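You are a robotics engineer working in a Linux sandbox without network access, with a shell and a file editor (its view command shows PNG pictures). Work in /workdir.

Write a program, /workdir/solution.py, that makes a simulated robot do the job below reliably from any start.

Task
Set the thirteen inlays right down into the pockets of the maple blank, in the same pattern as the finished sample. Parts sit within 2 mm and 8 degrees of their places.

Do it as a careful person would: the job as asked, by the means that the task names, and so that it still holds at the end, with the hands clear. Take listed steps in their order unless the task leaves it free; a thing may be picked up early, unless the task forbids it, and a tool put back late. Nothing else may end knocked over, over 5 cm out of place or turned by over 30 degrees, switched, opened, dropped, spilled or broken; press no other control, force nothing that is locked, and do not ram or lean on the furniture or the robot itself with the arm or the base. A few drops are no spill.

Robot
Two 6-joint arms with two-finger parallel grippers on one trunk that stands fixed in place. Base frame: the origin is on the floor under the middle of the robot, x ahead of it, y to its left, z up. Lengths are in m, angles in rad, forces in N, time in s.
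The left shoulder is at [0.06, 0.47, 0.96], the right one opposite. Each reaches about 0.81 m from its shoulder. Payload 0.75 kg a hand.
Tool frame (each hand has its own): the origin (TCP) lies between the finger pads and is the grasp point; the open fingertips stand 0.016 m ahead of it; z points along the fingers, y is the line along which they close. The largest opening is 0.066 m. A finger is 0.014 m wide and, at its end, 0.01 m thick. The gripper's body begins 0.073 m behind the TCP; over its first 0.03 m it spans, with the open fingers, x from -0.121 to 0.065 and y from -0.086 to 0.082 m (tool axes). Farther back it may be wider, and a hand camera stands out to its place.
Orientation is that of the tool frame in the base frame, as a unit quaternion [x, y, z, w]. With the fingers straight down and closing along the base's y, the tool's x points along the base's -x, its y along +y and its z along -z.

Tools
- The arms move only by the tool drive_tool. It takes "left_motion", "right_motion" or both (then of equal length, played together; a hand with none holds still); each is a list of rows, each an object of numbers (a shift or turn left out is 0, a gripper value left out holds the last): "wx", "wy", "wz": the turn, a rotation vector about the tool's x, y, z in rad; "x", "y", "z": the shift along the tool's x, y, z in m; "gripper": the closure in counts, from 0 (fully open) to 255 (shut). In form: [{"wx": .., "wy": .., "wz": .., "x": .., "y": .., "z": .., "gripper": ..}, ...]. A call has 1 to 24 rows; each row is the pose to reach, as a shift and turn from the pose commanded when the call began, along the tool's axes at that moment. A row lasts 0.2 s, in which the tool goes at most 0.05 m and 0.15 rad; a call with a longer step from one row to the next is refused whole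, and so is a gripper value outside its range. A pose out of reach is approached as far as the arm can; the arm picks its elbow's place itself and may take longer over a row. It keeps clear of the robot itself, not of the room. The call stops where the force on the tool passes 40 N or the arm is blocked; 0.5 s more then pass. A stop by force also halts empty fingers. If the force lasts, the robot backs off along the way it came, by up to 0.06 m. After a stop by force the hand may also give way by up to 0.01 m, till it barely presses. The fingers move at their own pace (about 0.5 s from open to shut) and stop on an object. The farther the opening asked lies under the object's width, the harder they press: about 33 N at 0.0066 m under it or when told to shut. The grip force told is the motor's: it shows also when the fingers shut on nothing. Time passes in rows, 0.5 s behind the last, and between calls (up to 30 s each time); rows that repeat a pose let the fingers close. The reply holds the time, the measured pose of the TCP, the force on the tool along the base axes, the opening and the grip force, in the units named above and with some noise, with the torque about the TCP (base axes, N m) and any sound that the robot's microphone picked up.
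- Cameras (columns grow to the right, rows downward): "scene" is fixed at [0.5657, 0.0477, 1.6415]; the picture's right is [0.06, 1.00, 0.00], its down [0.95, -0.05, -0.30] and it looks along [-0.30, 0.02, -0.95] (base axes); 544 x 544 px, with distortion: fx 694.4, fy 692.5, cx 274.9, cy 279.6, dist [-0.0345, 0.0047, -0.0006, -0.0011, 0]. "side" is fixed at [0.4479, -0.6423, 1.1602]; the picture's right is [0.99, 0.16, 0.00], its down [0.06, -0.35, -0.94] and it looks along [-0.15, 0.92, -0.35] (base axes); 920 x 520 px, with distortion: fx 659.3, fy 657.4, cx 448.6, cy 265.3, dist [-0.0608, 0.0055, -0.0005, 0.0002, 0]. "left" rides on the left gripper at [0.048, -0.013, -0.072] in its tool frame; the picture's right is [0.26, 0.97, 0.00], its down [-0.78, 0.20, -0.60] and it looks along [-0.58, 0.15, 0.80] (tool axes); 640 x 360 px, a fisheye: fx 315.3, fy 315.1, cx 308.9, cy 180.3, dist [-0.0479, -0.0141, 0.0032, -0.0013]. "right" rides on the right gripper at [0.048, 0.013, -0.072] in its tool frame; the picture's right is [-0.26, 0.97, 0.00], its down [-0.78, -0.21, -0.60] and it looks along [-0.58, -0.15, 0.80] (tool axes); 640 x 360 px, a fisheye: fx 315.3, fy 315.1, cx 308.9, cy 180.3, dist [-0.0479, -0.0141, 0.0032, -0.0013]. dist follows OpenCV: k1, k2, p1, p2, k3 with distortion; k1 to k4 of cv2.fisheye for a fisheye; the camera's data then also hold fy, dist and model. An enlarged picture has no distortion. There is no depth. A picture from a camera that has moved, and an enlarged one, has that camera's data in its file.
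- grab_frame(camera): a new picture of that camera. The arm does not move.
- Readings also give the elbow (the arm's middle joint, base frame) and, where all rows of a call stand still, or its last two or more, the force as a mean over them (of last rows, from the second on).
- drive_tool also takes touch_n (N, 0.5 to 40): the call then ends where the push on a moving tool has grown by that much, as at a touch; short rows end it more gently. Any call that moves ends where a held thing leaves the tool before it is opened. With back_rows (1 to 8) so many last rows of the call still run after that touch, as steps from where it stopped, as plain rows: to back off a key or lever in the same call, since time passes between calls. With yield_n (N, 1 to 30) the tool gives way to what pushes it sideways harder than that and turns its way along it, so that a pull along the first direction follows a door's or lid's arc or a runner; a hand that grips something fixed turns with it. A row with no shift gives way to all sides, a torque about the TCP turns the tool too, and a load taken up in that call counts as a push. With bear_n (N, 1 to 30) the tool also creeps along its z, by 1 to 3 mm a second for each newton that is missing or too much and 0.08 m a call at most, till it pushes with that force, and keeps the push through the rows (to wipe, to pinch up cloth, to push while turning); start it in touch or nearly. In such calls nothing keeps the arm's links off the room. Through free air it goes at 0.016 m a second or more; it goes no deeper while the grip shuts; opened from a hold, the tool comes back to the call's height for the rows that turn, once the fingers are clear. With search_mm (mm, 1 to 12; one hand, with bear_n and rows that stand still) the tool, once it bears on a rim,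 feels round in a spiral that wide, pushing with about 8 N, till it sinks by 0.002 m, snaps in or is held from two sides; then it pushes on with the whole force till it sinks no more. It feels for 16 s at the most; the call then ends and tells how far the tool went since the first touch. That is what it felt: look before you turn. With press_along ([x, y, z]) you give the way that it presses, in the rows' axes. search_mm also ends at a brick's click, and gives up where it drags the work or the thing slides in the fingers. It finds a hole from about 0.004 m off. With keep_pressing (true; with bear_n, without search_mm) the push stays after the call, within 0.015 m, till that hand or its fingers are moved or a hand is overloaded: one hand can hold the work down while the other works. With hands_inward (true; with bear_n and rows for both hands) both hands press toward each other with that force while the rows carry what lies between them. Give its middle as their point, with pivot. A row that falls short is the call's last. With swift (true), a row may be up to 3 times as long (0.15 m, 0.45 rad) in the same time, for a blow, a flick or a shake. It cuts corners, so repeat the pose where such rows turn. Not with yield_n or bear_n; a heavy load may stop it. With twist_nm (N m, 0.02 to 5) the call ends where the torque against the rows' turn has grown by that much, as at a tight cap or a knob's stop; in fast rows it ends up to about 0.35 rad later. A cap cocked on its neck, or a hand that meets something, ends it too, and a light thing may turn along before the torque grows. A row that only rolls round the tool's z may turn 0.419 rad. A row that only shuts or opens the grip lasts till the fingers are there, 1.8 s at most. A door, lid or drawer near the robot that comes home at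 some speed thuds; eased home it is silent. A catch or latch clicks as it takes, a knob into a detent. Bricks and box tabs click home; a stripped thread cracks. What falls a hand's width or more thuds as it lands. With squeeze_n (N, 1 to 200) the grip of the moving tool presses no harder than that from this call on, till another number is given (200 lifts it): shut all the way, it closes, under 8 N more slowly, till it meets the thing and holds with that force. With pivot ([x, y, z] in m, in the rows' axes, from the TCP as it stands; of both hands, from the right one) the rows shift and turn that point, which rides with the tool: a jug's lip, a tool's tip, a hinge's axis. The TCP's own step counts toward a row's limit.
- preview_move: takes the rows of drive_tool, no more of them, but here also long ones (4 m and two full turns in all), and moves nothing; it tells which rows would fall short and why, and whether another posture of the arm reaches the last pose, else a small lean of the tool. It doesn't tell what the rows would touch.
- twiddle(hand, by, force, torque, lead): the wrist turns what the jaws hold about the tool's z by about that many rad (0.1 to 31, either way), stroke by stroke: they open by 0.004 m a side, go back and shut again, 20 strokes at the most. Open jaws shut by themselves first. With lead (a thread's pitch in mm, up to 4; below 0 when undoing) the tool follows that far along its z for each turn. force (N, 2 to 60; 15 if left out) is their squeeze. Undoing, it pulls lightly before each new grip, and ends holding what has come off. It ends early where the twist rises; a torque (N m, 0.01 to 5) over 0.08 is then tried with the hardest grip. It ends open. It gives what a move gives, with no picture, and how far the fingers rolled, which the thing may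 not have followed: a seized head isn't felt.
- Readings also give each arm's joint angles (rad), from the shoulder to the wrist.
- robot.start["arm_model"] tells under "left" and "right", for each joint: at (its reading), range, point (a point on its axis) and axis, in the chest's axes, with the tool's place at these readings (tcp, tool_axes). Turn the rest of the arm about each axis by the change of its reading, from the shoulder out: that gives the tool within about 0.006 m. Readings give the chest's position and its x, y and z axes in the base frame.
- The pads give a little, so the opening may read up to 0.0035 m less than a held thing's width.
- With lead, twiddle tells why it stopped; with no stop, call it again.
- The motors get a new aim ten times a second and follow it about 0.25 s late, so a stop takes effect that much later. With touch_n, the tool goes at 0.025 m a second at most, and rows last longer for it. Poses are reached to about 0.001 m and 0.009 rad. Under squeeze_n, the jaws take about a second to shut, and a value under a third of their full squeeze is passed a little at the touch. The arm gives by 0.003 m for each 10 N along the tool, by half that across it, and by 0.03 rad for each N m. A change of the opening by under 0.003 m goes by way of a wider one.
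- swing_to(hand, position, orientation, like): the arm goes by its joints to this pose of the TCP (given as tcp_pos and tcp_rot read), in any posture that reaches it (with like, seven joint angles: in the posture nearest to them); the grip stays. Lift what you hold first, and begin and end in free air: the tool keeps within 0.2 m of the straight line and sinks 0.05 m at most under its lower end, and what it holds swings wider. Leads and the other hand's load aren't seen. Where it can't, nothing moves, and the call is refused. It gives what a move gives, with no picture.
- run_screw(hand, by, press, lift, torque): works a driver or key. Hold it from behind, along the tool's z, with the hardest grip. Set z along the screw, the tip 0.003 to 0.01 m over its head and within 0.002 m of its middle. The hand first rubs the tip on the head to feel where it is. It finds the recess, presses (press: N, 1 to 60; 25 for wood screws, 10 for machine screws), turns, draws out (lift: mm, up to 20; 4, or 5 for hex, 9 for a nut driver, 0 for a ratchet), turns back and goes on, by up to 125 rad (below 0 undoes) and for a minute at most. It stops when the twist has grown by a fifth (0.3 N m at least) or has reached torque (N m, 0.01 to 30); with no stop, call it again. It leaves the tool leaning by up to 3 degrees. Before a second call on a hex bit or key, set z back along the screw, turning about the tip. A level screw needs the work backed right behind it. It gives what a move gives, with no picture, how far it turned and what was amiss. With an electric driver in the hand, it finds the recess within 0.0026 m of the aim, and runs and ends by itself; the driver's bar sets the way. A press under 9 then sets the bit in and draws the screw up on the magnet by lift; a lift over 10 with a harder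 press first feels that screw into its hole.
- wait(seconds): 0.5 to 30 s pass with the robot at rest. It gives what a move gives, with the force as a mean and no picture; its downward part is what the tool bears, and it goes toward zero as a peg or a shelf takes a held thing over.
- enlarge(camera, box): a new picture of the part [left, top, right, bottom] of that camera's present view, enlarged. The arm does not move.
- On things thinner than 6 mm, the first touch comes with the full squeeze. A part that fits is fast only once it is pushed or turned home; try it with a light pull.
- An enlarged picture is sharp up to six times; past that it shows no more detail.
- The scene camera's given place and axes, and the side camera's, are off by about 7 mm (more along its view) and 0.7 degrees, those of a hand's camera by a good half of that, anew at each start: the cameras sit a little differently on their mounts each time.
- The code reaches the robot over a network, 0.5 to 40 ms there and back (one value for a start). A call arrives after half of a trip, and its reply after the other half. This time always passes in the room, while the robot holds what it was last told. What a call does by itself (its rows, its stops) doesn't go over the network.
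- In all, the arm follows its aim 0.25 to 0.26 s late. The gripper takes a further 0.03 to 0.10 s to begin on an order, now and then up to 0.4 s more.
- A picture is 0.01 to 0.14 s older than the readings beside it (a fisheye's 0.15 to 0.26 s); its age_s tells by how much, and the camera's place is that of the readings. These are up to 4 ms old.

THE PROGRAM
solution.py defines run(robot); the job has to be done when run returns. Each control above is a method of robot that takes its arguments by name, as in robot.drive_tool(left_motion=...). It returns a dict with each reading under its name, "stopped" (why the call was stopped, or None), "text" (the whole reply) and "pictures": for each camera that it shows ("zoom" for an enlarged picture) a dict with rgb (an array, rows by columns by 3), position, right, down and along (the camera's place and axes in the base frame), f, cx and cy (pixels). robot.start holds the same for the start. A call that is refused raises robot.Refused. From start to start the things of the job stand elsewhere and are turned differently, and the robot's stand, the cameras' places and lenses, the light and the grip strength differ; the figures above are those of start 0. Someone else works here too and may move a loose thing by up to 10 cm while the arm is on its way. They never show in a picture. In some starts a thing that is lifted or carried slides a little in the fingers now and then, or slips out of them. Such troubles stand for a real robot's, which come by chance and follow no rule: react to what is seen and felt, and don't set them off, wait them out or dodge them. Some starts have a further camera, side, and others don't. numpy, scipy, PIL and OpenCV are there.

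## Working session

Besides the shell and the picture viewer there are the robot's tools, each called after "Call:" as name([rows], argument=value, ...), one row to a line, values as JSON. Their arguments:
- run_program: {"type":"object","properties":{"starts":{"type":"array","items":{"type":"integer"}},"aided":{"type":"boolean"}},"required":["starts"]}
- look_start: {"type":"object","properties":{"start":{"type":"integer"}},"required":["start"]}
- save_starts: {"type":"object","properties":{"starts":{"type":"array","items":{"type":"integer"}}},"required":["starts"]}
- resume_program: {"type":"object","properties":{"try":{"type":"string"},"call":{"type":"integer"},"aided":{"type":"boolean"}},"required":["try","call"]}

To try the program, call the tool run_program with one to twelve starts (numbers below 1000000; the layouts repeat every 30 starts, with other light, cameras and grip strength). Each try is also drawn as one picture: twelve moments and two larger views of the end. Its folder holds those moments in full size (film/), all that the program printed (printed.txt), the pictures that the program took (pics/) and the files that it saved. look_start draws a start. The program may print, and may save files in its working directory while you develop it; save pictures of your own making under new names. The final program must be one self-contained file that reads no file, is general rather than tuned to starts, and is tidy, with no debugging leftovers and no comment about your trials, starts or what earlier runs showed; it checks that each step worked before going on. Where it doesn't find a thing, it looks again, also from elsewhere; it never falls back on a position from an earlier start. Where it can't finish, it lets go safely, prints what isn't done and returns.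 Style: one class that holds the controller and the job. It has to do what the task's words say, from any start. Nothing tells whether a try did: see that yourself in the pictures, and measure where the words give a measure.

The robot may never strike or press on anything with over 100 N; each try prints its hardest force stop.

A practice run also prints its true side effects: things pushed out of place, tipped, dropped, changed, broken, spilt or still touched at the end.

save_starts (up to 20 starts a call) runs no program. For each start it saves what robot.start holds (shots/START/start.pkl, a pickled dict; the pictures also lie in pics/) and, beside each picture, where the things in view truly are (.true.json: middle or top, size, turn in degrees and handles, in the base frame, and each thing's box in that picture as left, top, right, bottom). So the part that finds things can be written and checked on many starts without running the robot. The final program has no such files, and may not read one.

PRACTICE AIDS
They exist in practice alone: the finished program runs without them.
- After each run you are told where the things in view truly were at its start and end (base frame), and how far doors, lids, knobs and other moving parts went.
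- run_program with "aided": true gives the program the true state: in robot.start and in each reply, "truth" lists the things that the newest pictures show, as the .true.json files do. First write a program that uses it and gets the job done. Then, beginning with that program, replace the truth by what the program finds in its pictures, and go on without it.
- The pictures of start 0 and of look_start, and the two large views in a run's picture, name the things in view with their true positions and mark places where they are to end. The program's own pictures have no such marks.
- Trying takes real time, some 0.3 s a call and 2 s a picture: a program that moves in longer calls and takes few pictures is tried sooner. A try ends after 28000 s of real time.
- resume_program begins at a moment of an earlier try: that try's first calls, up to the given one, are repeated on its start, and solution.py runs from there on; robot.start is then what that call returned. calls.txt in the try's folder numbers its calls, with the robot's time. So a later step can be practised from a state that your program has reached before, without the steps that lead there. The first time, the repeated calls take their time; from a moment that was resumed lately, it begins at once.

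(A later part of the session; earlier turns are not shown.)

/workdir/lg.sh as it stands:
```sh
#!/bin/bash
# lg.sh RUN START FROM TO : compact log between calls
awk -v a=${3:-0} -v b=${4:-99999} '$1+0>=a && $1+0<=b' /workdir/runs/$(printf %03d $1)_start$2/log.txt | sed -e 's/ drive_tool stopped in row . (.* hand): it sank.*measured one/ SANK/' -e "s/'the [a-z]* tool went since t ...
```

Call:
run_program(starts=[153,158,160,174,164,172,156,165,170,157,154,177])

```text
start 153: the program ran to its end; ended at 909 s after 417 calls; force stops 0; side effects: none; picture: runs/021_start153/film.png
truly, at the start (base frame, m): red arrow inlay middle [0.533, 0.115, 0.753], turned -102.0 degrees; black dot inlay middle [0.448, 0.035, 0.746], turned 171.0 degrees; teal bar inlay middle [0.531, -0.041, 0.753], turned 2.0 degrees; purple diamond inlay middle [0.485, -0.066, 0.753], turned 99.0 degrees; black bar inlay middle [0.489, 0.194, 0.753], turned -7.0 degrees; red dot inlay middle [0.517, 0.076, 0.753], turned -131.0 degrees; teal lozenge inlay middle [0.487, 0.038, 0.753], turned -83.0 degrees; red dot inlay middle [0.509, -0.112, 0.753], turned 122.0 degrees; black bar inlay middle [0.437, -0.067, 0.746], turned -70.0 degrees; purple diamond inlay middle [0.488, 0.142, 0.753], turned 95.0 degrees; teal bar inlay middle [0.531, 0.011, 0.753], turned -11.0 degrees; black dot inlay middle [0.476, -0.019, 0.753], turned -50.0 degrees; red arrow inlay middle [0.549, 0.166, 0.753], turned -112.0 degrees; green cue tip middle [0.462, 0.319, 0.761], turned -90.0 degrees; blue cue tip middle [0.462, 0.373, 0.761], turned -90.0 degrees; white ferrule middle [0.51, 0.319, 0.759], turned -90.0 degrees
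truly, at the end (base frame, m): red arrow inlay middle [0.603, -0.105, 0.789], turned -90.0 degrees; black dot inlay middle [0.603, 0.148, 0.789], turned -150.0 degrees; teal bar inlay middle [0.603, -0.061, 0.789], turned -90.0 degrees; purple diamond inlay middle [0.602, -0.037, 0.789], turned 89.0 degrees; black bar inlay middle [0.603, 0.081, 0.789], turned -91.0 degrees; red dot inlay middle [0.677, 0.058, 0.746], turned 106.0 degrees; teal lozenge inlay middle [0.603, 0.035, 0.789], turned -91.0 degrees; red dot inlay middle [0.602, 0.005, 0.789], turned -149.0 degrees; black bar inlay middle [0.603, -0.012, 0.789], turned -90.0 degrees; purple diamond inlay middle [0.603, 0.106, 0.789], turned 90.0 degrees; teal bar inlay middle [0.603, 0.131, 0.789], turned -90.0 degrees; black dot inlay middle [0.603, -0.079, 0.789], turned 17.0 degrees; red arrow inlay middle [0.603, 0.174, 0.789], turned 90.0 degrees; black cue tip middle [0.462, 0.427, 0.761], turned -90.0 degrees; blue cue tip middle [0.462, 0.373, 0.761], turned -90.0 degrees; brown cue tip middle [0.462, 0.481, 0.761], turned -90.0 degrees
M361 the left arm stopped: stopped in row 10 (left hand): the held thing left the tool; the commanded pose is now the measured one
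Not set: red dot (pocket 8 from the right)

start 158: the program ran to its end; ended at 1259 s after 599 calls; force stops 0; side effects: none; picture: runs/021_start158/film.png
truly, at the start (base frame, m): red arrow inlay middle [0.545, 0.031, 0.753], turned 10.0 degrees; black dot inlay middle [0.491, -0.04, 0.753], turned 87.0 degrees; teal bar inlay middle [0.539, -0.169, 0.753], turned 4.0 degrees; purple diamond inlay middle [0.489, -0.18, 0.753], turned 23.0 degrees; black bar inlay middle [0.416, 0.034, 0.746], turned 38.0 degrees; red dot inlay middle [0.536, -0.065, 0.753], turned 92.0 degrees; teal lozenge inlay middle [0.431, -0.032, 0.746], turned -82.0 degrees; red dot inlay middle [0.54, -0.221, 0.753], turned 83.0 degrees; black bar inlay middle [0.438, -0.241, 0.746], turned -76.0 degrees; purple diamond inlay middle [0.476, 0.13, 0.746], turned 100.0 degrees; teal bar inlay middle [0.538, -0.117, 0.753], turned -9.0 degrees; black dot inlay middle [0.493, -0.144, 0.753], turned 88.0 degrees; red arrow inlay middle [0.529, 0.105, 0.747], turned 139.0 degrees; green cue tip middle [0.462, 0.219, 0.761], turned -90.0 degrees; blue cue tip middle [0.462, 0.273, 0.761], turned -90.0 degrees; white ferrule middle [0.51, 0.219, 0.759], turned -90.0 degrees
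truly, at the end (base frame, m): red arrow inlay middle [0.6, -0.205, 0.789], turned -90.0 degrees; black dot inlay middle [0.6, 0.049, 0.789], turned 46.0 degrees; teal bar inlay middle [0.6, -0.161, 0.789], turned -90.0 degrees; purple diamond inlay middle [0.6, -0.136, 0.789], turned 90.0 degrees; black bar inlay middle [0.603, -0.019, 0.792], turned -90.0 degrees; red dot inlay middle [0.6, -0.036, 0.789], turned 75.0 degrees; teal lozenge inlay middle [0.6, -0.065, 0.789], turned -90.0 degrees; red dot inlay middle [0.6, -0.094, 0.789], turned 60.0 degrees; black bar inlay middle [0.6, -0.111, 0.789], turned 90.0 degrees; purple diamond inlay middle [0.6, 0.006, 0.789], turned 90.0 degrees; teal bar inlay middle [0.6, 0.031, 0.789], turned 91.0 degrees; black dot inlay middle [0.6, -0.178, 0.789], turned 35.0 degrees; red arrow inlay middle [0.6, 0.075, 0.789], turned 90.0 degrees; brown cue tip middle [0.462, 0.381, 0.761], turned -90.0 degrees; black cue tip middle [0.462, 0.327, 0.761], turned -90.0 degrees; blue cue tip middle [0.462, 0.273, 0.761], turned -90.0 degrees
M138 the teal bar does not sit in its pocket
M578 the black bar does not sit in its pocket
Not set: black bar (pocket 9 from the right)

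start 160: the program ran to its end; ended at 1418 s after 690 calls; force stops 0; side effects: none; picture: runs/021_start160/film.png
truly, at the start (base frame, m): red arrow inlay middle [0.508, 0.102, 0.753], turned -101.0 degrees; black dot inlay middle [0.457, 0.09, 0.753], turned -103.0 degrees; teal bar inlay middle [0.507, -0.054, 0.753], turned 3.0 degrees; purple diamond inlay middle [0.462, -0.079, 0.753], turned 100.0 degrees; black bar inlay middle [0.49, 0.223, 0.746], turned -77.0 degrees; red dot inlay middle [0.508, 0.05, 0.753], turned 91.0 degrees; teal lozenge inlay middle [0.436, 0.028, 0.751], turned -54.0 degrees; red dot inlay middle [0.518, -0.126, 0.753], turned 85.0 degrees; black bar inlay middle [0.434, -0.133, 0.75], turned 91.0 degrees; purple diamond inlay middle [0.464, 0.129, 0.753], turned 96.0 degrees; teal bar inlay middle [0.508, -0.002, 0.753], turned -10.0 degrees; black dot inlay middle [0.462, -0.027, 0.753], turned 87.0 degrees; red arrow inlay middle [0.509, 0.154, 0.753], turned -86.0 degrees; felt-topped inlay board middle [0.486, 0.025, 0.743], turned -90.0 degrees; pocketed maple blank middle [0.603, 0.035, 0.764], turned -90.0 degrees; green cue tip middle [0.462, 0.319, 0.761], turned -90.0 degrees
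truly, at the end (base frame, m): 
M117 the red arrow does not sit in its pocket
M209 the black bar does not sit in its pocket
M578 the red dot sits badly in the fingers
All thirteen inlays are set.

start 174: the program ran to its end; ended at 1224 s after 561 calls; force stops 0; side effects: none; picture: runs/021_start174/film.png
truly, at the start (base frame, m): red arrow inlay middle [0.553, 0.016, 0.747], turned -73.0 degrees; black dot inlay middle [0.472, -0.002, 0.753], turned 86.0 degrees; teal bar inlay middle [0.516, -0.132, 0.753], turned 3.0 degrees; purple diamond inlay middle [0.459, -0.168, 0.753], turned 55.0 degrees; black bar inlay middle [0.424, 0.078, 0.746], turned -104.0 degrees; red dot inlay middle [0.503, -0.007, 0.753], turned 89.0 degrees; teal lozenge inlay middle [0.472, -0.054, 0.753], turned -82.0 degrees; red dot inlay middle [0.53, -0.168, 0.753], turned 160.0 degrees; black bar inlay middle [0.409, -0.247, 0.746], turned 0.0 degrees; purple diamond inlay middle [0.439, 0.037, 0.748], turned 99.0 degrees; teal bar inlay middle [0.517, -0.08, 0.753], turned -10.0 degrees; black dot inlay middle [0.471, -0.106, 0.753], turned 87.0 degrees; red arrow inlay middle [0.491, 0.098, 0.753], turned -162.0 degrees; green cue tip middle [0.462, 0.219, 0.761], turned -90.0 degrees; felt-topped inlay board middle [0.495, -0.054, 0.743], turned -90.0 degrees; blue cue tip middle [0.462, 0.273, 0.761], turned -90.0 degrees
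truly, at the end (base frame, m): red arrow inlay middle [0.569, 0.015, 0.747], turned -90.0 degrees; black dot inlay middle [0.601, 0.051, 0.792], turned 98.0 degrees; teal bar inlay middle [0.603, -0.16, 0.789], turned -90.0 degrees; purple diamond inlay middle [0.603, -0.135, 0.789], turned 90.0 degrees; black bar inlay middle [0.602, -0.017, 0.789], turned -90.0 degrees; red dot inlay middle [0.603, -0.035, 0.789], turned 58.0 degrees; teal lozenge inlay middle [0.603, -0.064, 0.789], turned -90.0 degrees; red dot inlay middle [0.603, -0.093, 0.789], turned -80.0 degrees; black bar inlay middle [0.603, -0.11, 0.789], turned -90.0 degrees; purple diamond inlay middle [0.602, 0.007, 0.789], turned -90.0 degrees; teal bar inlay middle [0.602, 0.032, 0.789], turned 90.0 degrees; black dot inlay middle [0.603, -0.177, 0.789], turned 35.0 degrees; red arrow inlay middle [0.602, 0.076, 0.789], turned 90.0 degrees; blue cue tip middle [0.462, 0.273, 0.761], turned -90.0 degrees; white ferrule middle [0.51, 0.327, 0.759], turned -90.0 degrees; green cue tip middle [0.462, 0.219, 0.761], turned -90.0 degrees
M393 the right arm stopped: stopped in row 1 (right hand): the held thing left the tool; the commanded pose is now the measured one
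M394 the right arm stopped: stopped in row 1 (right hand): the held thing left the tool; the commanded pose is now the measured one
M419 the fingers did not close on the red arrow as they should
M431 the red arrow cannot be reached
M443 the red arrow cannot be reached
M455 the red arrow cannot be reached
M467 the red arrow cannot be reached
M479 the red arrow cannot be reached
Not set: red arrow (pocket 1 from the right)

start 164: the program ran to its end; ended at 1086 s after 511 calls; force stops 0; side effects: none; picture: runs/021_start164/film.png
truly, at the start (base frame, m): red arrow inlay middle [0.524, 0.126, 0.753], turned -100.0 degrees; black dot inlay middle [0.479, 0.1, 0.753], turned 87.0 degrees; teal bar inlay middle [0.559, -0.049, 0.744], turned 172.0 degrees; purple diamond inlay middle [0.481, -0.056, 0.753], turned 101.0 degrees; black bar inlay middle [0.43, 0.22, 0.746], turned 27.0 degrees; red dot inlay middle [0.524, 0.074, 0.753], turned 92.0 degrees; teal lozenge inlay middle [0.423, 0.114, 0.746], turned -155.0 degrees; red dot inlay middle [0.485, -0.163, 0.746], turned 77.0 degrees; black bar inlay middle [0.422, -0.155, 0.746], turned -36.0 degrees; purple diamond inlay middle [0.442, 0.168, 0.748], turned -100.0 degrees; teal bar inlay middle [0.525, 0.022, 0.753], turned -9.0 degrees; black dot inlay middle [0.48, -0.004, 0.753], turned 88.0 degrees; red arrow inlay middle [0.499, 0.215, 0.753], turned -42.0 degrees; green cue tip middle [0.462, 0.319, 0.761], turned -90.0 degrees; white ferrule middle [0.51, 0.319, 0.759], turned -90.0 degrees; blue cue tip middle [0.462, 0.373, 0.761], turned -90.0 degrees
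truly, at the end (base frame, m): 
M143 the teal bar is not under the hand
M298 the teal bar cannot be reached
M317 the teal bar is not under the hand
All thirteen inlays are set.

start 172: the program ran to its end; ended at 1101 s after 506 calls; force stops 0; side effects: none; picture: runs/021_start172/film.png
truly, at the start (base frame, m): red arrow inlay middle [0.505, 0.113, 0.753], turned -103.0 degrees; black dot inlay middle [0.469, 0.125, 0.753], turned 116.0 degrees; teal bar inlay middle [0.5, -0.043, 0.753], turned 1.0 degrees; purple diamond inlay middle [0.447, -0.089, 0.753], turned 117.0 degrees; black bar inlay middle [0.409, 0.216, 0.746], turned 31.0 degrees; red dot inlay middle [0.503, 0.061, 0.753], turned 89.0 degrees; teal lozenge inlay middle [0.457, 0.036, 0.753], turned -84.0 degrees; red dot inlay middle [0.548, -0.139, 0.746], turned 9.0 degrees; black bar inlay middle [0.433, -0.152, 0.75], turned -31.0 degrees; purple diamond inlay middle [0.489, 0.159, 0.753], turned -24.0 degrees; teal bar inlay middle [0.516, -0.009, 0.753], turned -118.0 degrees; black dot inlay middle [0.456, -0.016, 0.753], turned 85.0 degrees; red arrow inlay middle [0.513, 0.206, 0.753], turned -139.0 degrees; green cue tip middle [0.462, 0.319, 0.761], turned -90.0 degrees; blue cue tip middle [0.462, 0.373, 0.761], turned -90.0 degrees; felt-topped inlay board middle [0.48, 0.035, 0.743], turned -92.0 degrees
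truly, at the end (base frame, m): red arrow inlay middle [0.602, -0.105, 0.789], turned -90.0 degrees; black dot inlay middle [0.603, 0.148, 0.789], turned 26.0 degrees; teal bar inlay middle [0.602, -0.062, 0.789], turned -90.0 degrees; purple diamond inlay middle [0.602, -0.037, 0.789], turned 89.0 degrees; black bar inlay middle [0.603, 0.081, 0.789], turned -90.0 degrees; red dot inlay middle [0.602, 0.063, 0.789], turned 8.0 degrees; teal lozenge inlay middle [0.603, 0.034, 0.789], turned -90.0 degrees; red dot inlay middle [0.602, 0.005, 0.789], turned -19.0 degrees; black bar inlay middle [0.602, -0.012, 0.789], turned 90.0 degrees; purple diamond inlay middle [0.603, 0.105, 0.789], turned -90.0 degrees; teal bar inlay middle [0.603, 0.131, 0.789], turned -90.0 degrees; black dot inlay middle [0.652, -0.066, 0.746], turned 94.0 degrees; red arrow inlay middle [0.603, 0.174, 0.789], turned 90.0 degrees; black cue tip middle [0.462, 0.427, 0.761], turned -90.0 degrees; blue cue tip middle [0.462, 0.373, 0.761], turned -90.0 degrees; brown cue tip middle [0.462, 0.481, 0.761], turned -90.0 degrees
M85 the right arm stopped: stopped in row 8 (right hand): the held thing left the tool; the commanded pose is now the measured one
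M98 the black bar is not where it was seen
Not set: black dot (pocket 2 from the right)

start 156: the program ran to its end; ended at 939 s after 429 calls; force stops 0; side effects: none; picture: runs/021_start156/film.png
truly, at the start (base frame, m): red arrow inlay middle [0.432, 0.117, 0.753], turned -99.0 degrees; black dot inlay middle [0.372, 0.094, 0.753], turned 168.0 degrees; teal bar inlay middle [0.437, -0.039, 0.753], turned 5.0 degrees; purple diamond inlay middle [0.366, -0.06, 0.748], turned 85.0 degrees; black bar inlay middle [0.338, 0.22, 0.746], turned -157.0 degrees; red dot inlay middle [0.434, 0.065, 0.753], turned 93.0 degrees; teal lozenge inlay middle [0.332, 0.043, 0.746], turned 45.0 degrees; red dot inlay middle [0.439, -0.091, 0.753], turned 84.0 degrees; black bar inlay middle [0.351, -0.161, 0.746], turned 23.0 degrees; purple diamond inlay middle [0.386, 0.142, 0.753], turned 98.0 degrees; teal bar inlay middle [0.435, 0.013, 0.753], turned -8.0 degrees; black dot inlay middle [0.391, -0.014, 0.753], turned 89.0 degrees; red arrow inlay middle [0.43, 0.169, 0.753], turned -84.0 degrees; felt-topped inlay board middle [0.413, 0.038, 0.743], turned -88.0 degrees; green cue tip middle [0.362, 0.319, 0.761], turned -90.0 degrees; white ferrule middle [0.41, 0.319, 0.759], turned -90.0 degrees
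truly, at the end (base frame, m): red arrow inlay middle [0.503, -0.105, 0.789], turned -90.0 degrees; black dot inlay middle [0.503, 0.148, 0.789], turned -73.0 degrees; teal bar inlay middle [0.503, -0.061, 0.789], turned -90.0 degrees; purple diamond inlay middle [0.503, -0.037, 0.789], turned -91.0 degrees; black bar inlay middle [0.503, 0.081, 0.789], turned 90.0 degrees; red dot inlay middle [0.503, 0.064, 0.789], turned 144.0 degrees; teal lozenge inlay middle [0.503, 0.035, 0.789], turned 90.0 degrees; red dot inlay middle [0.503, 0.006, 0.789], turned 60.0 degrees; black bar inlay middle [0.503, -0.011, 0.789], turned 90.0 degrees; purple diamond inlay middle [0.503, 0.106, 0.789], turned 90.0 degrees; teal bar inlay middle [0.503, 0.131, 0.789], turned 90.0 degrees; black dot inlay middle [0.503, -0.079, 0.789], turned 153.0 degrees; red arrow inlay middle [0.503, 0.174, 0.789], turned 90.0 degrees; blue cue tip middle [0.362, 0.373, 0.761], turned -90.0 degrees; black cue tip middle [0.362, 0.427, 0.761], turned -90.0 degrees; green cue tip middle [0.362, 0.319, 0.761], turned -90.0 degrees
M93 the black dot is not where it was seen
M138 the right arm stopped: stopped in row 18 (right hand): the held thing left the tool; the commanded pose is now the measured one
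All thirteen inlays are set.

start 165: the program ran to its end; ended at 1017 s after 401 calls; force stops 0; side effects: none; picture: runs/021_start165/film.png
truly, at the start (base frame, m): red arrow inlay middle [0.405, 0.124, 0.753], turned -100.0 degrees; black dot inlay middle [0.334, 0.111, 0.746], turned -90.0 degrees; teal bar inlay middle [0.439, -0.055, 0.744], turned -19.0 degrees; purple diamond inlay middle [0.331, -0.054, 0.748], turned -80.0 degrees; black bar inlay middle [0.329, 0.197, 0.75], turned 97.0 degrees; red dot inlay middle [0.405, 0.072, 0.753], turned 92.0 degrees; teal lozenge inlay middle [0.352, 0.064, 0.753], turned -11.0 degrees; red dot inlay middle [0.451, -0.087, 0.746], turned -93.0 degrees; black bar inlay middle [0.36, -0.119, 0.753], turned 56.0 degrees; purple diamond inlay middle [0.327, 0.158, 0.748], turned -96.0 degrees; teal bar inlay middle [0.406, 0.02, 0.753], turned -9.0 degrees; black dot inlay middle [0.361, -0.007, 0.753], turned 88.0 degrees; red arrow inlay middle [0.404, 0.176, 0.753], turned -85.0 degrees; orange tip clamp middle [0.46, 0.319, 0.773], turned -90.0 degrees; white ferrule middle [0.41, 0.319, 0.759], turned -90.0 degrees; green cue tip middle [0.362, 0.319, 0.761], turned -90.0 degrees
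truly, at the end (base frame, m): red arrow inlay middle [0.503, -0.105, 0.789], turned -90.0 degrees; black dot inlay middle [0.334, 0.111, 0.746], turned -90.0 degrees; teal bar inlay middle [0.503, -0.061, 0.789], turned -90.0 degrees; purple diamond inlay middle [0.503, -0.036, 0.789], turned 90.0 degrees; black bar inlay middle [0.329, 0.197, 0.75], turned 97.0 degrees; red dot inlay middle [0.503, 0.064, 0.789], turned 161.0 degrees; teal lozenge inlay middle [0.503, 0.035, 0.789], turned 90.0 degrees; red dot inlay middle [0.503, 0.006, 0.789], turned 31.0 degrees; black bar inlay middle [0.503, -0.011, 0.789], turned -90.0 degrees; purple diamond inlay middle [0.503, 0.106, 0.789], turned 90.0 degrees; teal bar inlay middle [0.503, 0.131, 0.789], turned 90.0 degrees; black dot inlay middle [0.503, -0.079, 0.789], turned -165.0 degrees; red arrow inlay middle [0.503, 0.175, 0.789], turned 90.0 degrees; black cue tip middle [0.362, 0.427, 0.761], turned -90.0 degrees; blue cue tip middle [0.362, 0.373, 0.761], turned -90.0 degrees; brown cue tip middle [0.362, 0.481, 0.761], turned -90.0 degrees
Not set: black bar (pocket 9 from the right), black dot (pocket 12 from the right)

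start 170: the program ran to its end; ended at 962 s after 448 calls; force stops 0; side effects: none; picture: runs/021_start170/film.png
truly, at the start (base frame, m): red arrow inlay middle [0.433, 0.081, 0.753], turned 59.0 degrees; black dot inlay middle [0.378, 0.037, 0.753], turned 86.0 degrees; teal bar inlay middle [0.423, -0.093, 0.753], turned 3.0 degrees; purple diamond inlay middle [0.347, -0.104, 0.748], turned -99.0 degrees; black bar inlay middle [0.378, 0.141, 0.753], turned -6.0 degrees; red dot inlay middle [0.456, 0.041, 0.746], turned 89.0 degrees; teal lozenge inlay middle [0.323, -0.005, 0.746], turned -130.0 degrees; red dot inlay middle [0.4, -0.176, 0.753], turned -46.0 degrees; black bar inlay middle [0.363, -0.149, 0.753], turned -114.0 degrees; purple diamond inlay middle [0.321, 0.045, 0.746], turned 163.0 degrees; teal bar inlay middle [0.423, -0.041, 0.753], turned -10.0 degrees; black dot inlay middle [0.378, -0.067, 0.753], turned 87.0 degrees; red arrow inlay middle [0.376, 0.189, 0.746], turned 46.0 degrees; green cue tip middle [0.362, 0.269, 0.761], turned -90.0 degrees; orange tip clamp middle [0.46, 0.269, 0.773], turned -90.0 degrees; white ferrule middle [0.41, 0.269, 0.759], turned -90.0 degrees
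truly, at the end (base frame, m): red arrow inlay middle [0.503, -0.155, 0.789], turned -90.0 degrees; black dot inlay middle [0.503, 0.098, 0.789], turned 101.0 degrees; teal bar inlay middle [0.503, -0.112, 0.789], turned -90.0 degrees; purple diamond inlay middle [0.503, -0.087, 0.789], turned -90.0 degrees; black bar inlay middle [0.503, 0.031, 0.789], turned 89.0 degrees; red dot inlay middle [0.503, 0.014, 0.789], turned -141.0 degrees; teal lozenge inlay middle [0.503, -0.015, 0.789], turned -90.0 degrees; red dot inlay middle [0.503, -0.044, 0.789], turned -160.0 degrees; black bar inlay middle [0.503, -0.062, 0.789], turned -90.0 degrees; purple diamond inlay middle [0.503, 0.056, 0.789], turned 89.0 degrees; teal bar inlay middle [0.503, 0.081, 0.789], turned 90.0 degrees; black dot inlay middle [0.503, -0.129, 0.789], turned -20.0 degrees; red arrow inlay middle [0.503, 0.124, 0.789], turned 90.0 degrees; black cue tip middle [0.362, 0.377, 0.761], turned -90.0 degrees; brown cue tip middle [0.362, 0.431, 0.761], turned -90.0 degrees; blue cue tip middle [0.362, 0.323, 0.761], turned -90.0 degrees
M402 the purple diamond is not under the hand
All thirteen inlays are set.

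start 157: the program ran to its end; ended at 1113 s after 496 calls; force stops 0; side effects: none; picture: runs/021_start157/film.png
truly, at the start (base frame, m): red arrow inlay middle [0.523, 0.063, 0.753], turned -101.0 degrees; black dot inlay middle [0.492, 0.046, 0.753], turned 133.0 degrees; teal bar inlay middle [0.527, -0.112, 0.753], turned -134.0 degrees; purple diamond inlay middle [0.478, -0.119, 0.753], turned 100.0 degrees; black bar inlay middle [0.425, 0.175, 0.746], turned -95.0 degrees; red dot inlay middle [0.523, 0.011, 0.753], turned 91.0 degrees; teal lozenge inlay middle [0.421, -0.008, 0.746], turned -57.0 degrees; red dot inlay middle [0.523, -0.145, 0.753], turned 82.0 degrees; black bar inlay middle [0.437, -0.214, 0.746], turned -160.0 degrees; purple diamond inlay middle [0.418, 0.069, 0.746], turned -48.0 degrees; teal bar inlay middle [0.523, -0.041, 0.753], turned -10.0 degrees; black dot inlay middle [0.445, -0.069, 0.746], turned -86.0 degrees; red arrow inlay middle [0.523, 0.115, 0.753], turned -86.0 degrees; green cue tip middle [0.462, 0.269, 0.761], turned -90.0 degrees; white ferrule middle [0.51, 0.269, 0.759], turned -90.0 degrees; blue cue tip middle [0.462, 0.323, 0.761], turned -90.0 degrees
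truly, at the end (base frame, m): red arrow inlay middle [0.603, -0.155, 0.789], turned -90.0 degrees; black dot inlay middle [0.604, 0.099, 0.789], turned 168.0 degrees; teal bar inlay middle [0.603, -0.111, 0.789], turned -90.0 degrees; purple diamond inlay middle [0.603, -0.086, 0.789], turned 89.0 degrees; black bar inlay middle [0.604, 0.031, 0.789], turned -90.0 degrees; red dot inlay middle [0.603, 0.014, 0.789], turned 41.0 degrees; teal lozenge inlay middle [0.603, -0.015, 0.789], turned -91.0 degrees; red dot inlay middle [0.603, -0.044, 0.789], turned 31.0 degrees; black bar inlay middle [0.603, -0.061, 0.789], turned 90.0 degrees; purple diamond inlay middle [0.604, 0.056, 0.789], turned -90.0 degrees; teal bar inlay middle [0.604, 0.081, 0.789], turned -91.0 degrees; black dot inlay middle [0.445, -0.069, 0.746], turned -86.0 degrees; red arrow inlay middle [0.604, 0.125, 0.789], turned 90.0 degrees; black cue tip middle [0.462, 0.377, 0.761], turned -90.0 degrees; brown cue tip middle [0.462, 0.431, 0.761], turned -90.0 degrees; blue cue tip middle [0.462, 0.323, 0.761], turned -90.0 degrees
M49 the red arrow is not where it was seen
M449 the black dot is not under the hand
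M465 the black dot is not where it was seen
Not set: black dot (pocket 2 from the right)

start 154: the program ran to its end; ended at 1138 s after 506 calls; force stops 0; side effects: none; picture: runs/021_start154/film.png
truly, at the start (base frame, m): red arrow inlay middle [0.434, 0.118, 0.753], turned -48.0 degrees; black dot inlay middle [0.388, 0.097, 0.753], turned 104.0 degrees; teal bar inlay middle [0.423, -0.043, 0.753], turned 3.0 degrees; purple diamond inlay middle [0.378, -0.069, 0.753], turned 100.0 degrees; black bar inlay middle [0.385, 0.206, 0.753], turned -79.0 degrees; red dot inlay middle [0.554, 0.03, 0.746], turned 145.0 degrees; teal lozenge inlay middle [0.35, 0.034, 0.75], turned -38.0 degrees; red dot inlay middle [0.427, -0.117, 0.753], turned 11.0 degrees; black bar inlay middle [0.331, -0.071, 0.746], turned 105.0 degrees; purple diamond inlay middle [0.378, 0.139, 0.753], turned 96.0 degrees; teal bar inlay middle [0.423, 0.009, 0.753], turned -10.0 degrees; black dot inlay middle [0.365, -0.028, 0.753], turned 70.0 degrees; red arrow inlay middle [0.46, 0.203, 0.747], turned 87.0 degrees; green cue tip middle [0.362, 0.319, 0.761], turned -90.0 degrees; felt-topped inlay board middle [0.401, 0.035, 0.743], turned -90.0 degrees; white ferrule middle [0.41, 0.319, 0.759], turned -90.0 degrees
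truly, at the end (base frame, m): red arrow inlay middle [0.503, -0.105, 0.789], turned -90.0 degrees; black dot inlay middle [0.503, 0.148, 0.789], turned 80.0 degrees; teal bar inlay middle [0.503, -0.062, 0.789], turned -90.0 degrees; purple diamond inlay middle [0.503, -0.037, 0.789], turned 90.0 degrees; black bar inlay middle [0.503, 0.081, 0.789], turned -90.0 degrees; red dot inlay middle [0.554, 0.03, 0.746], turned 145.0 degrees; teal lozenge inlay middle [0.503, 0.035, 0.789], turned 90.0 degrees; red dot inlay middle [0.503, 0.006, 0.789], turned -83.0 degrees; black bar inlay middle [0.503, -0.011, 0.789], turned -90.0 degrees; purple diamond inlay middle [0.503, 0.106, 0.789], turned -90.0 degrees; teal bar inlay middle [0.503, 0.131, 0.789], turned 90.0 degrees; black dot inlay middle [0.503, -0.079, 0.789], turned -41.0 degrees; red arrow inlay middle [0.503, 0.174, 0.789], turned 90.0 degrees; blue cue tip middle [0.362, 0.373, 0.761], turned -90.0 degrees; black cue tip middle [0.362, 0.427, 0.761], turned -90.0 degrees; green cue tip middle [0.362, 0.319, 0.761], turned -90.0 degrees
M229 the left arm stopped: stopped in row 13 (left hand): the held thing left the tool; the commanded pose is now the measured one
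M374 the red dot is not where it was seen
M440 the red dot is not where it was seen
M454 the red dot is not where it was seen
Not set: red dot (pocket 8 from the right)

start 177: the program ran to its end; ended at 928 s after 424 calls; force stops 0; side effects: none; picture: runs/021_start177/film.png
truly, at the start (base frame, m): red arrow inlay middle [0.483, -0.035, 0.753], turned -100.0 degrees; black dot inlay middle [0.438, -0.061, 0.753], turned 87.0 degrees; teal bar inlay middle [0.48, -0.224, 0.753], turned -36.0 degrees; purple diamond inlay middle [0.38, -0.245, 0.746], turned 152.0 degrees; black bar inlay middle [0.392, 0.034, 0.746], turned 31.0 degrees; red dot inlay middle [0.484, -0.087, 0.753], turned 92.0 degrees; teal lozenge inlay middle [0.381, -0.091, 0.746], turned 30.0 degrees; red dot inlay middle [0.493, -0.271, 0.753], turned -92.0 degrees; black bar inlay middle [0.464, -0.32, 0.746], turned -69.0 degrees; purple diamond inlay middle [0.389, -0.024, 0.746], turned 133.0 degrees; teal bar inlay middle [0.485, -0.157, 0.753], turned -140.0 degrees; black dot inlay middle [0.411, -0.182, 0.746], turned -89.0 degrees; red arrow inlay middle [0.477, 0.083, 0.747], turned 179.0 degrees; green cue tip middle [0.412, 0.169, 0.761], turned -90.0 degrees; white ferrule middle [0.46, 0.169, 0.759], turned -90.0 degrees; blue cue tip middle [0.412, 0.223, 0.761], turned -90.0 degrees
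truly, at the end (base frame, m): red arrow inlay middle [0.553, -0.255, 0.789], turned -91.0 degrees; black dot inlay middle [0.554, -0.001, 0.789], turned 59.0 degrees; teal bar inlay middle [0.554, -0.211, 0.789], turned -90.0 degrees; purple diamond inlay middle [0.554, -0.187, 0.789], turned -90.0 degrees; black bar inlay middle [0.554, -0.069, 0.789], turned -90.0 degrees; red dot inlay middle [0.554, -0.086, 0.789], turned -168.0 degrees; teal lozenge inlay middle [0.554, -0.115, 0.789], turned -90.0 degrees; red dot inlay middle [0.554, -0.144, 0.789], turned -114.0 degrees; black bar inlay middle [0.554, -0.162, 0.789], turned -90.0 degrees; purple diamond inlay middle [0.554, -0.044, 0.789], turned 90.0 degrees; teal bar inlay middle [0.554, -0.019, 0.789], turned -90.0 degrees; black dot inlay middle [0.554, -0.229, 0.789], turned 10.0 degrees; red arrow inlay middle [0.553, 0.024, 0.789], turned 90.0 degrees; brown cue tip middle [0.412, 0.331, 0.761], turned -90.0 degrees; black cue tip middle [0.412, 0.277, 0.761], turned -90.0 degrees; white ferrule middle [0.46, 0.331, 0.759], turned -90.0 degrees
M184 the red dot is not under the hand
M360 the fingers did not close on the red arrow as they should
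All thirteen inlays are set.
```

```bash
cd /workdir; cat > ins.py <<'E'
import glob,sys,re,numpy as np,collections
rows=[]
for run in sys.argv[1].split(','):
  for f in sorted(glob.glob(f'runs/{int(run):03d}_*/log.txt')):
    cur=None; n=0
    for l in open(f):
        w=l.split()
        if len(w)<3: continue
        if w[2]=='ENTER':
            n+=1; cur=dict(start=f.split('start')[1].split('/')[0],call=w[0],line=' '.join(w[3:]),res=[],shape=w[3],sl=int(w[6][2:]),tilt=int(w[7][4:]),wend=int(w[8][4:]),n=n,end='retry'); rows.append(cur)
        elif w[2]=='RESULT': cur['res'].append([float(x.strip('()')) for x in w[3:6]])
        elif w[2] in('HOME','PROUD','OUT') and cur: cur['end']=w[2]; cur=None; n=0
        elif w[2]=='MISHAP' and cur: cur['end']='mishap'; cur=None; n=0
print(len(rows),collections.Counter((len(r['res']),r['end']) for r in rows))
for k,f in (('n',lambda r:r['n']),('sl',lambda r:r['sl']//10),('tilt',lambda r:r['tilt']),('wend',lambda r:r['wend']),('shape',lambda r:r['shape'])):
    g=collections.defaultdict(list)
    for r in rows: g[f(r)].append(r['end']=='HOME')
    print(k,' | '.join('%s: %d/%d'%(u,sum(v),len(v)) for u,v in sorted(g.items())))
if len(sys.argv)>2:
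    for r in rows:
        if r['end']!='HOME': print(r['start'],r['call'],r['line'].split(' F ')[0],r['res'],r['end'])
E
python3 ins.py 21 v
```

```text
176 Counter({(1, 'HOME'): 136, (1, 'retry'): 21, (2, 'HOME'): 10, (1, 'PROUD'): 4, (2, 'retry'): 3, (1, 'OUT'): 2})
n 1: 127/152 | 2: 14/19 | 3: 5/5
sl 0: 19/21 | 1: 27/30 | 2: 27/31 | 3: 38/53 | 4: 34/40 | 6: 1/1
tilt 8: 5/6 | 12: 1/1 | 13: 140/169
wend 0: 134/157 | 5: 5/8 | 9: 5/9 | 12: 2/2
shape arrow: 23/28 | bar: 47/55 | diamond: 24/29 | dot: 40/48 | lozenge: 12/16
153 132 dot 1 right sl31 tilt13 wend0 down25 pull25 aim (-1.5 -0.0 0.0) [[0.5, -0.0, 2.1]] PROUD
153 310 dot 5 right sl48 tilt8 wend0 down19 pull19 aim (-1.5 -0.0 0.0) [[0.2, -0.1, 1.4]] PROUD
154 153 diamond 3 right sl18 tilt13 wend0 down46 pull46 aim (-1.5 -0.0 0.0) [[2.2, -3.8, 5.5]] retry
154 337 arrow 12 left sl0 tilt13 wend0 down19 pull16 aim (-1.5 -0.0 0.0) [[2.6, -0.3, 5.3]] retry
156 329 dot 1 right sl25 tilt13 wend0 down19 pull19 aim (-1.5 -0.0 0.0) [[1.1, 1.7, -0.5]] PROUD
157 399 dot 11 left sl31 tilt13 wend0 down4 pull4 aim (-1.5 0.0 0.0) [[2.2, -2.8, 5.9]] retry
158 108 bar 2 right sl37 tilt13 wend0 down40 pull15 aim (-1.5 0.0 0.0) [[-1.1, 0.6, -2.5]] PROUD
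158 278 bar 2 right sl36 tilt13 wend0 down41 pull16 aim (-1.5 0.0 0.0) [[0.9, -0.3, 5.2]] retry
158 358 bar 8 right sl45 tilt13 wend9 down30 pull5 aim (-1.5 0.0 0.0) [[1.3, 0.8, 4.9], [2.1, -0.6, 5.4]] retry
158 369 bar 8 right sl44 tilt13 wend9 down30 pull5 aim (-2.2 0.2 0.0) [[2.1, -1.6, 4.2]] retry
160 88 arrow 0 right sl38 tilt13 wend5 down19 pull17 aim (-1.5 -0.0 0.0) [[2.3, -1.1, 2.3]] OUT
160 186 bar 4 right sl43 tilt13 wend9 down30 pull5 aim (-1.5 0.0 0.0) [[0.7, 2.7, 2.1]] OUT
160 375 arrow 0 right sl49 tilt13 wend0 down19 pull17 aim (-1.5 0.0 0.0) [[0.6, -0.2, 7.4]] retry
160 383 arrow 0 right sl49 tilt13 wend0 down76 pull79 aim (-1.7 0.1 0.0) [[4.2, 0.2, 7.8]] retry
160 476 lozenge 6 left sl31 tilt13 wend0 down51 pull51 aim (-1.5 -0.0 0.0) [[2.4, -2.3, 4.8]] retry
160 484 lozenge 6 left sl30 tilt13 wend0 down64 pull64 aim (-2.3 0.8 0.0) [[0.3, 1.5, 4.8], [2.7, 2.0, 4.8]] retry
160 524 dot 7 left sl37 tilt13 wend0 down23 pull23 aim (-1.5 0.0 0.0) [[2.9, 1.5, 4.2]] retry
164 473 diamond 3 right sl36 tilt13 wend0 down52 pull52 aim (-1.5 -0.0 0.0) [[3.7, -0.5, 4.9]] retry
164 481 diamond 3 right sl36 tilt13 wend0 down52 pull52 aim (-2.8 0.2 0.0) [[3.6, -0.7, 4.7]] retry
165 372 diamond 9 left sl6 tilt13 wend0 down39 pull39 aim (-1.5 0.0 0.0) [[1.7, 1.9, 5.8]] retry
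170 61 arrow 0 right sl20 tilt13 wend5 down54 pull54 aim (-1.5 0.0 0.0) [[0.8, -4.5, 4.1]] retry
170 189 lozenge 6 right sl19 tilt13 wend0 down20 pull20 aim (-1.5 -0.0 0.0) [[2.4, -1.8, 4.9]] retry
170 317 diamond 9 left sl18 tilt13 wend0 down42 pull42 aim (-1.5 0.0 0.0) [[3.3, 1.3, 5.0]] retry
172 127 bar 10 left sl30 tilt13 wend0 down38 pull13 aim (-1.5 0.0 0.0) [[3.8, 1.1, 4.6]] retry
172 160 dot 11 left sl24 tilt13 wend0 down0 pull0 aim (-1.5 0.0 0.0) [[2.9, 1.4, 3.4]] retry
172 168 dot 11 left sl25 tilt13 wend0 down30 pull30 aim (-2.5 -0.5 0.0) [[2.5, -2.2, 3.2]] retry
172 229 bar 4 right sl38 tilt13 wend9 down30 pull5 aim (-1.5 0.0 0.0) [[0.8, -1.5, 3.7], [0.4, 1.2, 3.5]] retry
172 312 lozenge 6 left sl39 tilt13 wend5 down52 pull52 aim (-1.5 0.0 0.0) [[3.6, -0.2, 5.3]] retry
172 367 bar 8 left sl37 tilt13 wend0 down35 pull10 aim (-1.5 0.0 0.0) [[2.4, 1.8, 2.7]] retry
172 405 dot 7 left sl37 tilt13 wend0 down24 pull24 aim (-1.5 0.0 0.0) [[2.5, 2.6, 3.9]] retry
```

```bash
cd /workdir; grep -n -E " (HOME|PROUD|OUT) 11 " runs/021_start174/log.txt; grep -n "ENTER dot 11" runs/021_start174/log.txt; ./lg.sh 21 174 380 570 | grep -v -E "found pic|blank pic" | head -80
```

```text
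298: 381   858   HOME 11 pic 117 s0.67 c0.77 n24 [0.3 0.7 -0.1 |-3.4 0.8 0.1]
404: 526  1164   PROUD 11 pic 149 s0.76 c1.00 n30 [-0.1 1.2 -2.2 |-5.4 -4.8 -0.2]
410: 534  1178   PROUD 11 pic 151 s0.76 c1.00 n30 [-0.5 -0.3 -2.2 |-1.2 -6.5 0.1]
412: 536  1181   PROUD 11 pic 152 s0.70 c1.00 n31 [-0.1 1.3 -1.8 |-6.1 -4.0 -0.0]
417: 544  1194   PROUD 11 pic 154 s0.76 c1.00 n29 [-0.2 0.3 -2.6 |-3.4 -4.5 -0.1]
419: 546  1198   PROUD 11 pic 155 s0.69 c1.00 n31 [-0.2 1.5 -1.9 |-7.5 -4.0 0.0]
424: 555  1213   PROUD 11 pic 157 s0.77 c1.00 n29 [-0.1 0.4 -2.2 |-3.8 -4.2 -0.1]
426: 557  1217   HOME 11 pic 158 s0.69 c1.00 n30 [-0.6 -0.4 -1.6 |-1.0 -4.0 0.2]
290: 373   849   ENTER dot 11 left sl43 tilt8 wend0 down22 pull22 aim (-1.5 -0.0 0.0) F [-5.  0.  3.]
 381 858 HOME 11 pic 117 s0.67 c0.77 n24 [0.3 0.7 -0.1 |-3.4 0.8 0.1]
 381 858 plan 0 red arrow (561.4 20.8 746.9) t90 y-21 s0.74 cost 7.6 right w26 slant 48>42 roll -0 rest (491.7 -49.3 753.5) t0
 386 874 plan 0 red arrow (558.3 18.1 746.9) t90 y-83 s0.94 cost 8.3 right w26 slant 38>40 roll 10 rest (491.7 -49.3 754.8) t14
 388 886 track pic 119 s0.93 c1.00 n102 [0.6 2.7 0.0 |0.0 0.0 -0.2] z 746.9
 392 891 track pic 120 s0.86 c1.00 n99 [-0.4 -0.9 -0.3 |-0.0 0.0 0.2] z 746.6
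 393 893 ! drive_tool stopped in row 1 (right hand): the held thing left the tool; the commanded pose is now the measured one []
 393 893 MISHAP the right arm stopped: stopped in row 1 (right hand): the held thing left the tool; the commanded pose is now the measured one
 394 894 ! drive_tool stopped in row 1 (right hand): the held thing left the tool; the commanded pose is now the measured one []
 394 894 MISHAP the right arm stopped: stopped in row 1 (right hand): the held thing left the tool; the commanded pose is now the measured one
 403 899 overview pic 121 cast [-0.0278 -0.0063]
 403 899 survey 2 lacking set()
 403 899 plan 0 red arrow (575.7 30.4 750.8) t77 y45 s0.88 cost 5.9 left w26 slant 48>40 roll 6 rest (491.7 -49.3 754.8) t14
 408 922 plan 0 red arrow (571.7 29.0 746.9) t90 y170 s0.89 cost 11.5 left w26 slant 49>42 roll -8 rest (491.7 -49.3 753.5) t0
 410 933 track pic 124 s0.82 c0.99 n100 [-0.5 -1.5 -0.3 |0.1 0.1 0.8] z 746.6
 417 943 track pic 125 s0.83 c1.00 n97 [1.1 0.2 0.4 |-0.0 0.1 0.2] z 747.0
 418 944 fingers 0.0 -> 16.4 hand (569.4 25.4 748.6)
 419 945 fingers 40.0 -> 40.0 hand (567.8 21.6 749.1)
 419 945 MISHAP the fingers did not close on the red arrow as they should
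 428 951 overview pic 126 cast [-0.0278 -0.0063]
 428 951 survey 2 lacking set()
 428 951 plan 0 red arrow (578.0 19.3 749.1) t86 y-65 s0.83 cost 7.1 left w26 slant 47>34 roll -9 rest (491.7 -49.3 754.8) t14
 431 965 plan 0 red arrow (576.3 18.8 746.9) t90 y-20 s0.91 cost inf
 431 965 MISHAP the red arrow cannot be reached
 440 976 overview pic 128 cast [-0.0278 -0.0063]
 440 976 survey 2 lacking set()
 440 976 plan 0 red arrow (578.2 19.4 749.2) t83 y130 s0.92 cost 6.9 left w26 slant 44>40 roll -8 rest (491.7 -49.3 754.8) t14
 443 989 plan 0 red arrow (575.9 19.0 746.9) t90 y-24 s0.90 cost inf
 443 989 MISHAP the red arrow cannot be reached
 452 1001 overview pic 130 cast [-0.0278 -0.0063]
 452 1001 survey 2 lacking set()
 452 1001 plan 0 red arrow (578.2 19.3 749.2) t83 y130 s0.92 cost 6.9 left w26 slant 44>40 roll -8 rest (491.7 -49.3 754.8) t14
 455 1014 plan 0 red arrow (577.2 18.4 746.9) t90 y-6 s0.91 cost inf
 455 1014 MISHAP the red arrow cannot be reached
 464 1027 overview pic 132 cast [-0.0278 -0.0063]
 464 1027 survey 2 lacking set()
 464 1027 plan 0 red arrow (578.2 19.4 749.2) t83 y130 s0.92 cost 6.9 left w26 slant 44>40 roll -8 rest (491.7 -49.3 754.8) t14
 467 1040 plan 0 red arrow (575.9 19.1 746.9) t90 y152 s0.91 cost inf
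 467 1040 MISHAP the red arrow cannot be reached
 476 1051 overview pic 134 cast [-0.0278 -0.0063]
 476 1051 survey 2 lacking set()
 476 1051 plan 0 red arrow (578.2 19.4 749.2) t83 y130 s0.93 cost 6.9 left w26 slant 44>40 roll -8 rest (491.7 -49.3 754.8) t14
 479 1064 plan 0 red arrow (577.8 18.9 746.9) t90 y-47 s0.90 cost inf
 479 1064 MISHAP the red arrow cannot be reached
 488 1074 overview pic 136 cast [-0.0278 -0.0063]
 488 1074 survey 2 lacking set()
 488 1074 plan 1 black dot (479.5 -99.8 747.5) t73 y91 s0.65 cost 3.8 right w12 slant 6>58 roll 6 rest (491.7 -49.3 754.7) t14
 493 1100 plan 1 black dot (479.1 -102.5 753.5) t0 y149 s0.85 cost 0.3 right w12 slant 24>24 roll 0 seat
 496 1110 track pic 139 s0.84 c1.00 n40 [-0.5 0.6 -0.1 |-0.1 0.0 -0.0] z 753.4
 500 1115 track pic 140 s0.84 c1.00 n40 [1.0 -0.4 -0.0 |-0.0 -0.0 -0.1] z 753.4
 501 1117 fingers 0.0 -> 10.9 hand (477.0 -100.1 755.4)
 504 1122 held pic 141 True s0.80 c1.00 n38 first [-0.5 -0.0 0.1 |0.1 0.4 0.2] o10.9
 504 1122 off (1.0 0.7 20.0) tilt 0.7
 506 1125 held pic 142 True s0.77 c1.00 n39 first [0.1 0.0 0.4 |0.0 -0.3 0.1] o10.9
 506 1125 off (0.5 2.0 13.6) tilt 19.1
 507 1131 ENTER dot 1 right sl24 tilt13 wend0 down2 pull2 aim (-1.5 0.0 0.0) F [-6. -0. 3.]
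 508 1131 RESULT (0.5 0.0 0.5) tilt 0.2
 509 1133 fingers 24.0 -> 23.8 hand (611.0 -168.9 792.7)
 512 1136 HOME 1 pic 144 s0.70 c1.00 n24 [0.0 0.2 0.5 |-0.5 0.4 0.0]
 515 1145 HOME 1 pic 145 s0.97 c1.00 n28 [-0.1 -0.0 -0.7 |-0.5 -1.1 -0.0]
 515 1145 HOME 2 pic 145 s0.94 c1.00 n38 [0.0 -0.0 0.1 |-0.8 -1.5 -0.3]
 517 1148 HOME 3 pic 146 s0.94 c1.00 n53 [-0.1 0.2 -0.3 |-0.2 -0.7 -0.1]
 517 1148 HOME 4 pic 146 s0.96 c1.00 n38 [0.0 0.1 -0.2 |0.0 -0.2 -0.1]
 517 1148 HOME 5 pic 146 s0.98 c1.00 n29 [-0.1 0.1 -0.3 |0.1 -1.0 0.0]
 519 1151 HOME 6 pic 147 s0.97 c1.00 n61 [0.0 -0.1 0.1 |-0.1 -1.4 -0.0]
 521 1154 HOME 7 pic 148 s0.96 c1.00 n30 [-0.1 0.1 -0.2 |-0.2 -1.1 -0.0]
 521 1154 HOME 8 pic 148 s0.96 c1.00 n42 [-0.1 0.2 0.0 |-0.1 0.2 0.4]
 521 1154 HOME 9 pic 148 s0.93 c1.00 n52 [-0.2 0.0 -0.2 |0.2 -0.5 0.3]
 526 1164 HOME 10 pic 149 s0.91 c1.00 n43 [-0.1 -0.0 0.0 |-0.3 -0.5 0.1]
 526 1164 PROUD 11 pic 149 s0.76 c1.00 n30 [-0.1 1.2 -2.2 |-5.4 -4.8 -0.2]
 526 1164 HOME 12 pic 149 s0.99 c1.00 n60 [-0.1 0.6 -0.3 |-0.3 -0.4 -0.0]
 531 1175 PRESS sway0.0
 532 1176 PRESSED 11 left sl36
 534 1178 PROUD 11 pic 151 s0.76 c1.00 n30 [-0.5 -0.3 -2.2 |-1.2 -6.5 0.1]
 536 1181 PROUD 11 pic 152 s0.70 c1.00 n31 [-0.1 1.3 -1.8 |-6.1 -4.0 -0.0]
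 541 1192 PRESS sway0.0
 542 1193 PRESSED 11 left sl36
 544 1194 PROUD 11 pic 154 s0.76 c1.00 n29 [-0.2 0.3 -2.6 |-3.4 -4.5 -0.1]
 546 1198 PROUD 11 pic 155 s0.69 c1.00 n31 [-0.2 1.5 -1.9 |-7.5 -4.0 0.0]
 552 1211 PRESS sway0.0
 553 1212 PRESSED 11 left sl36
```

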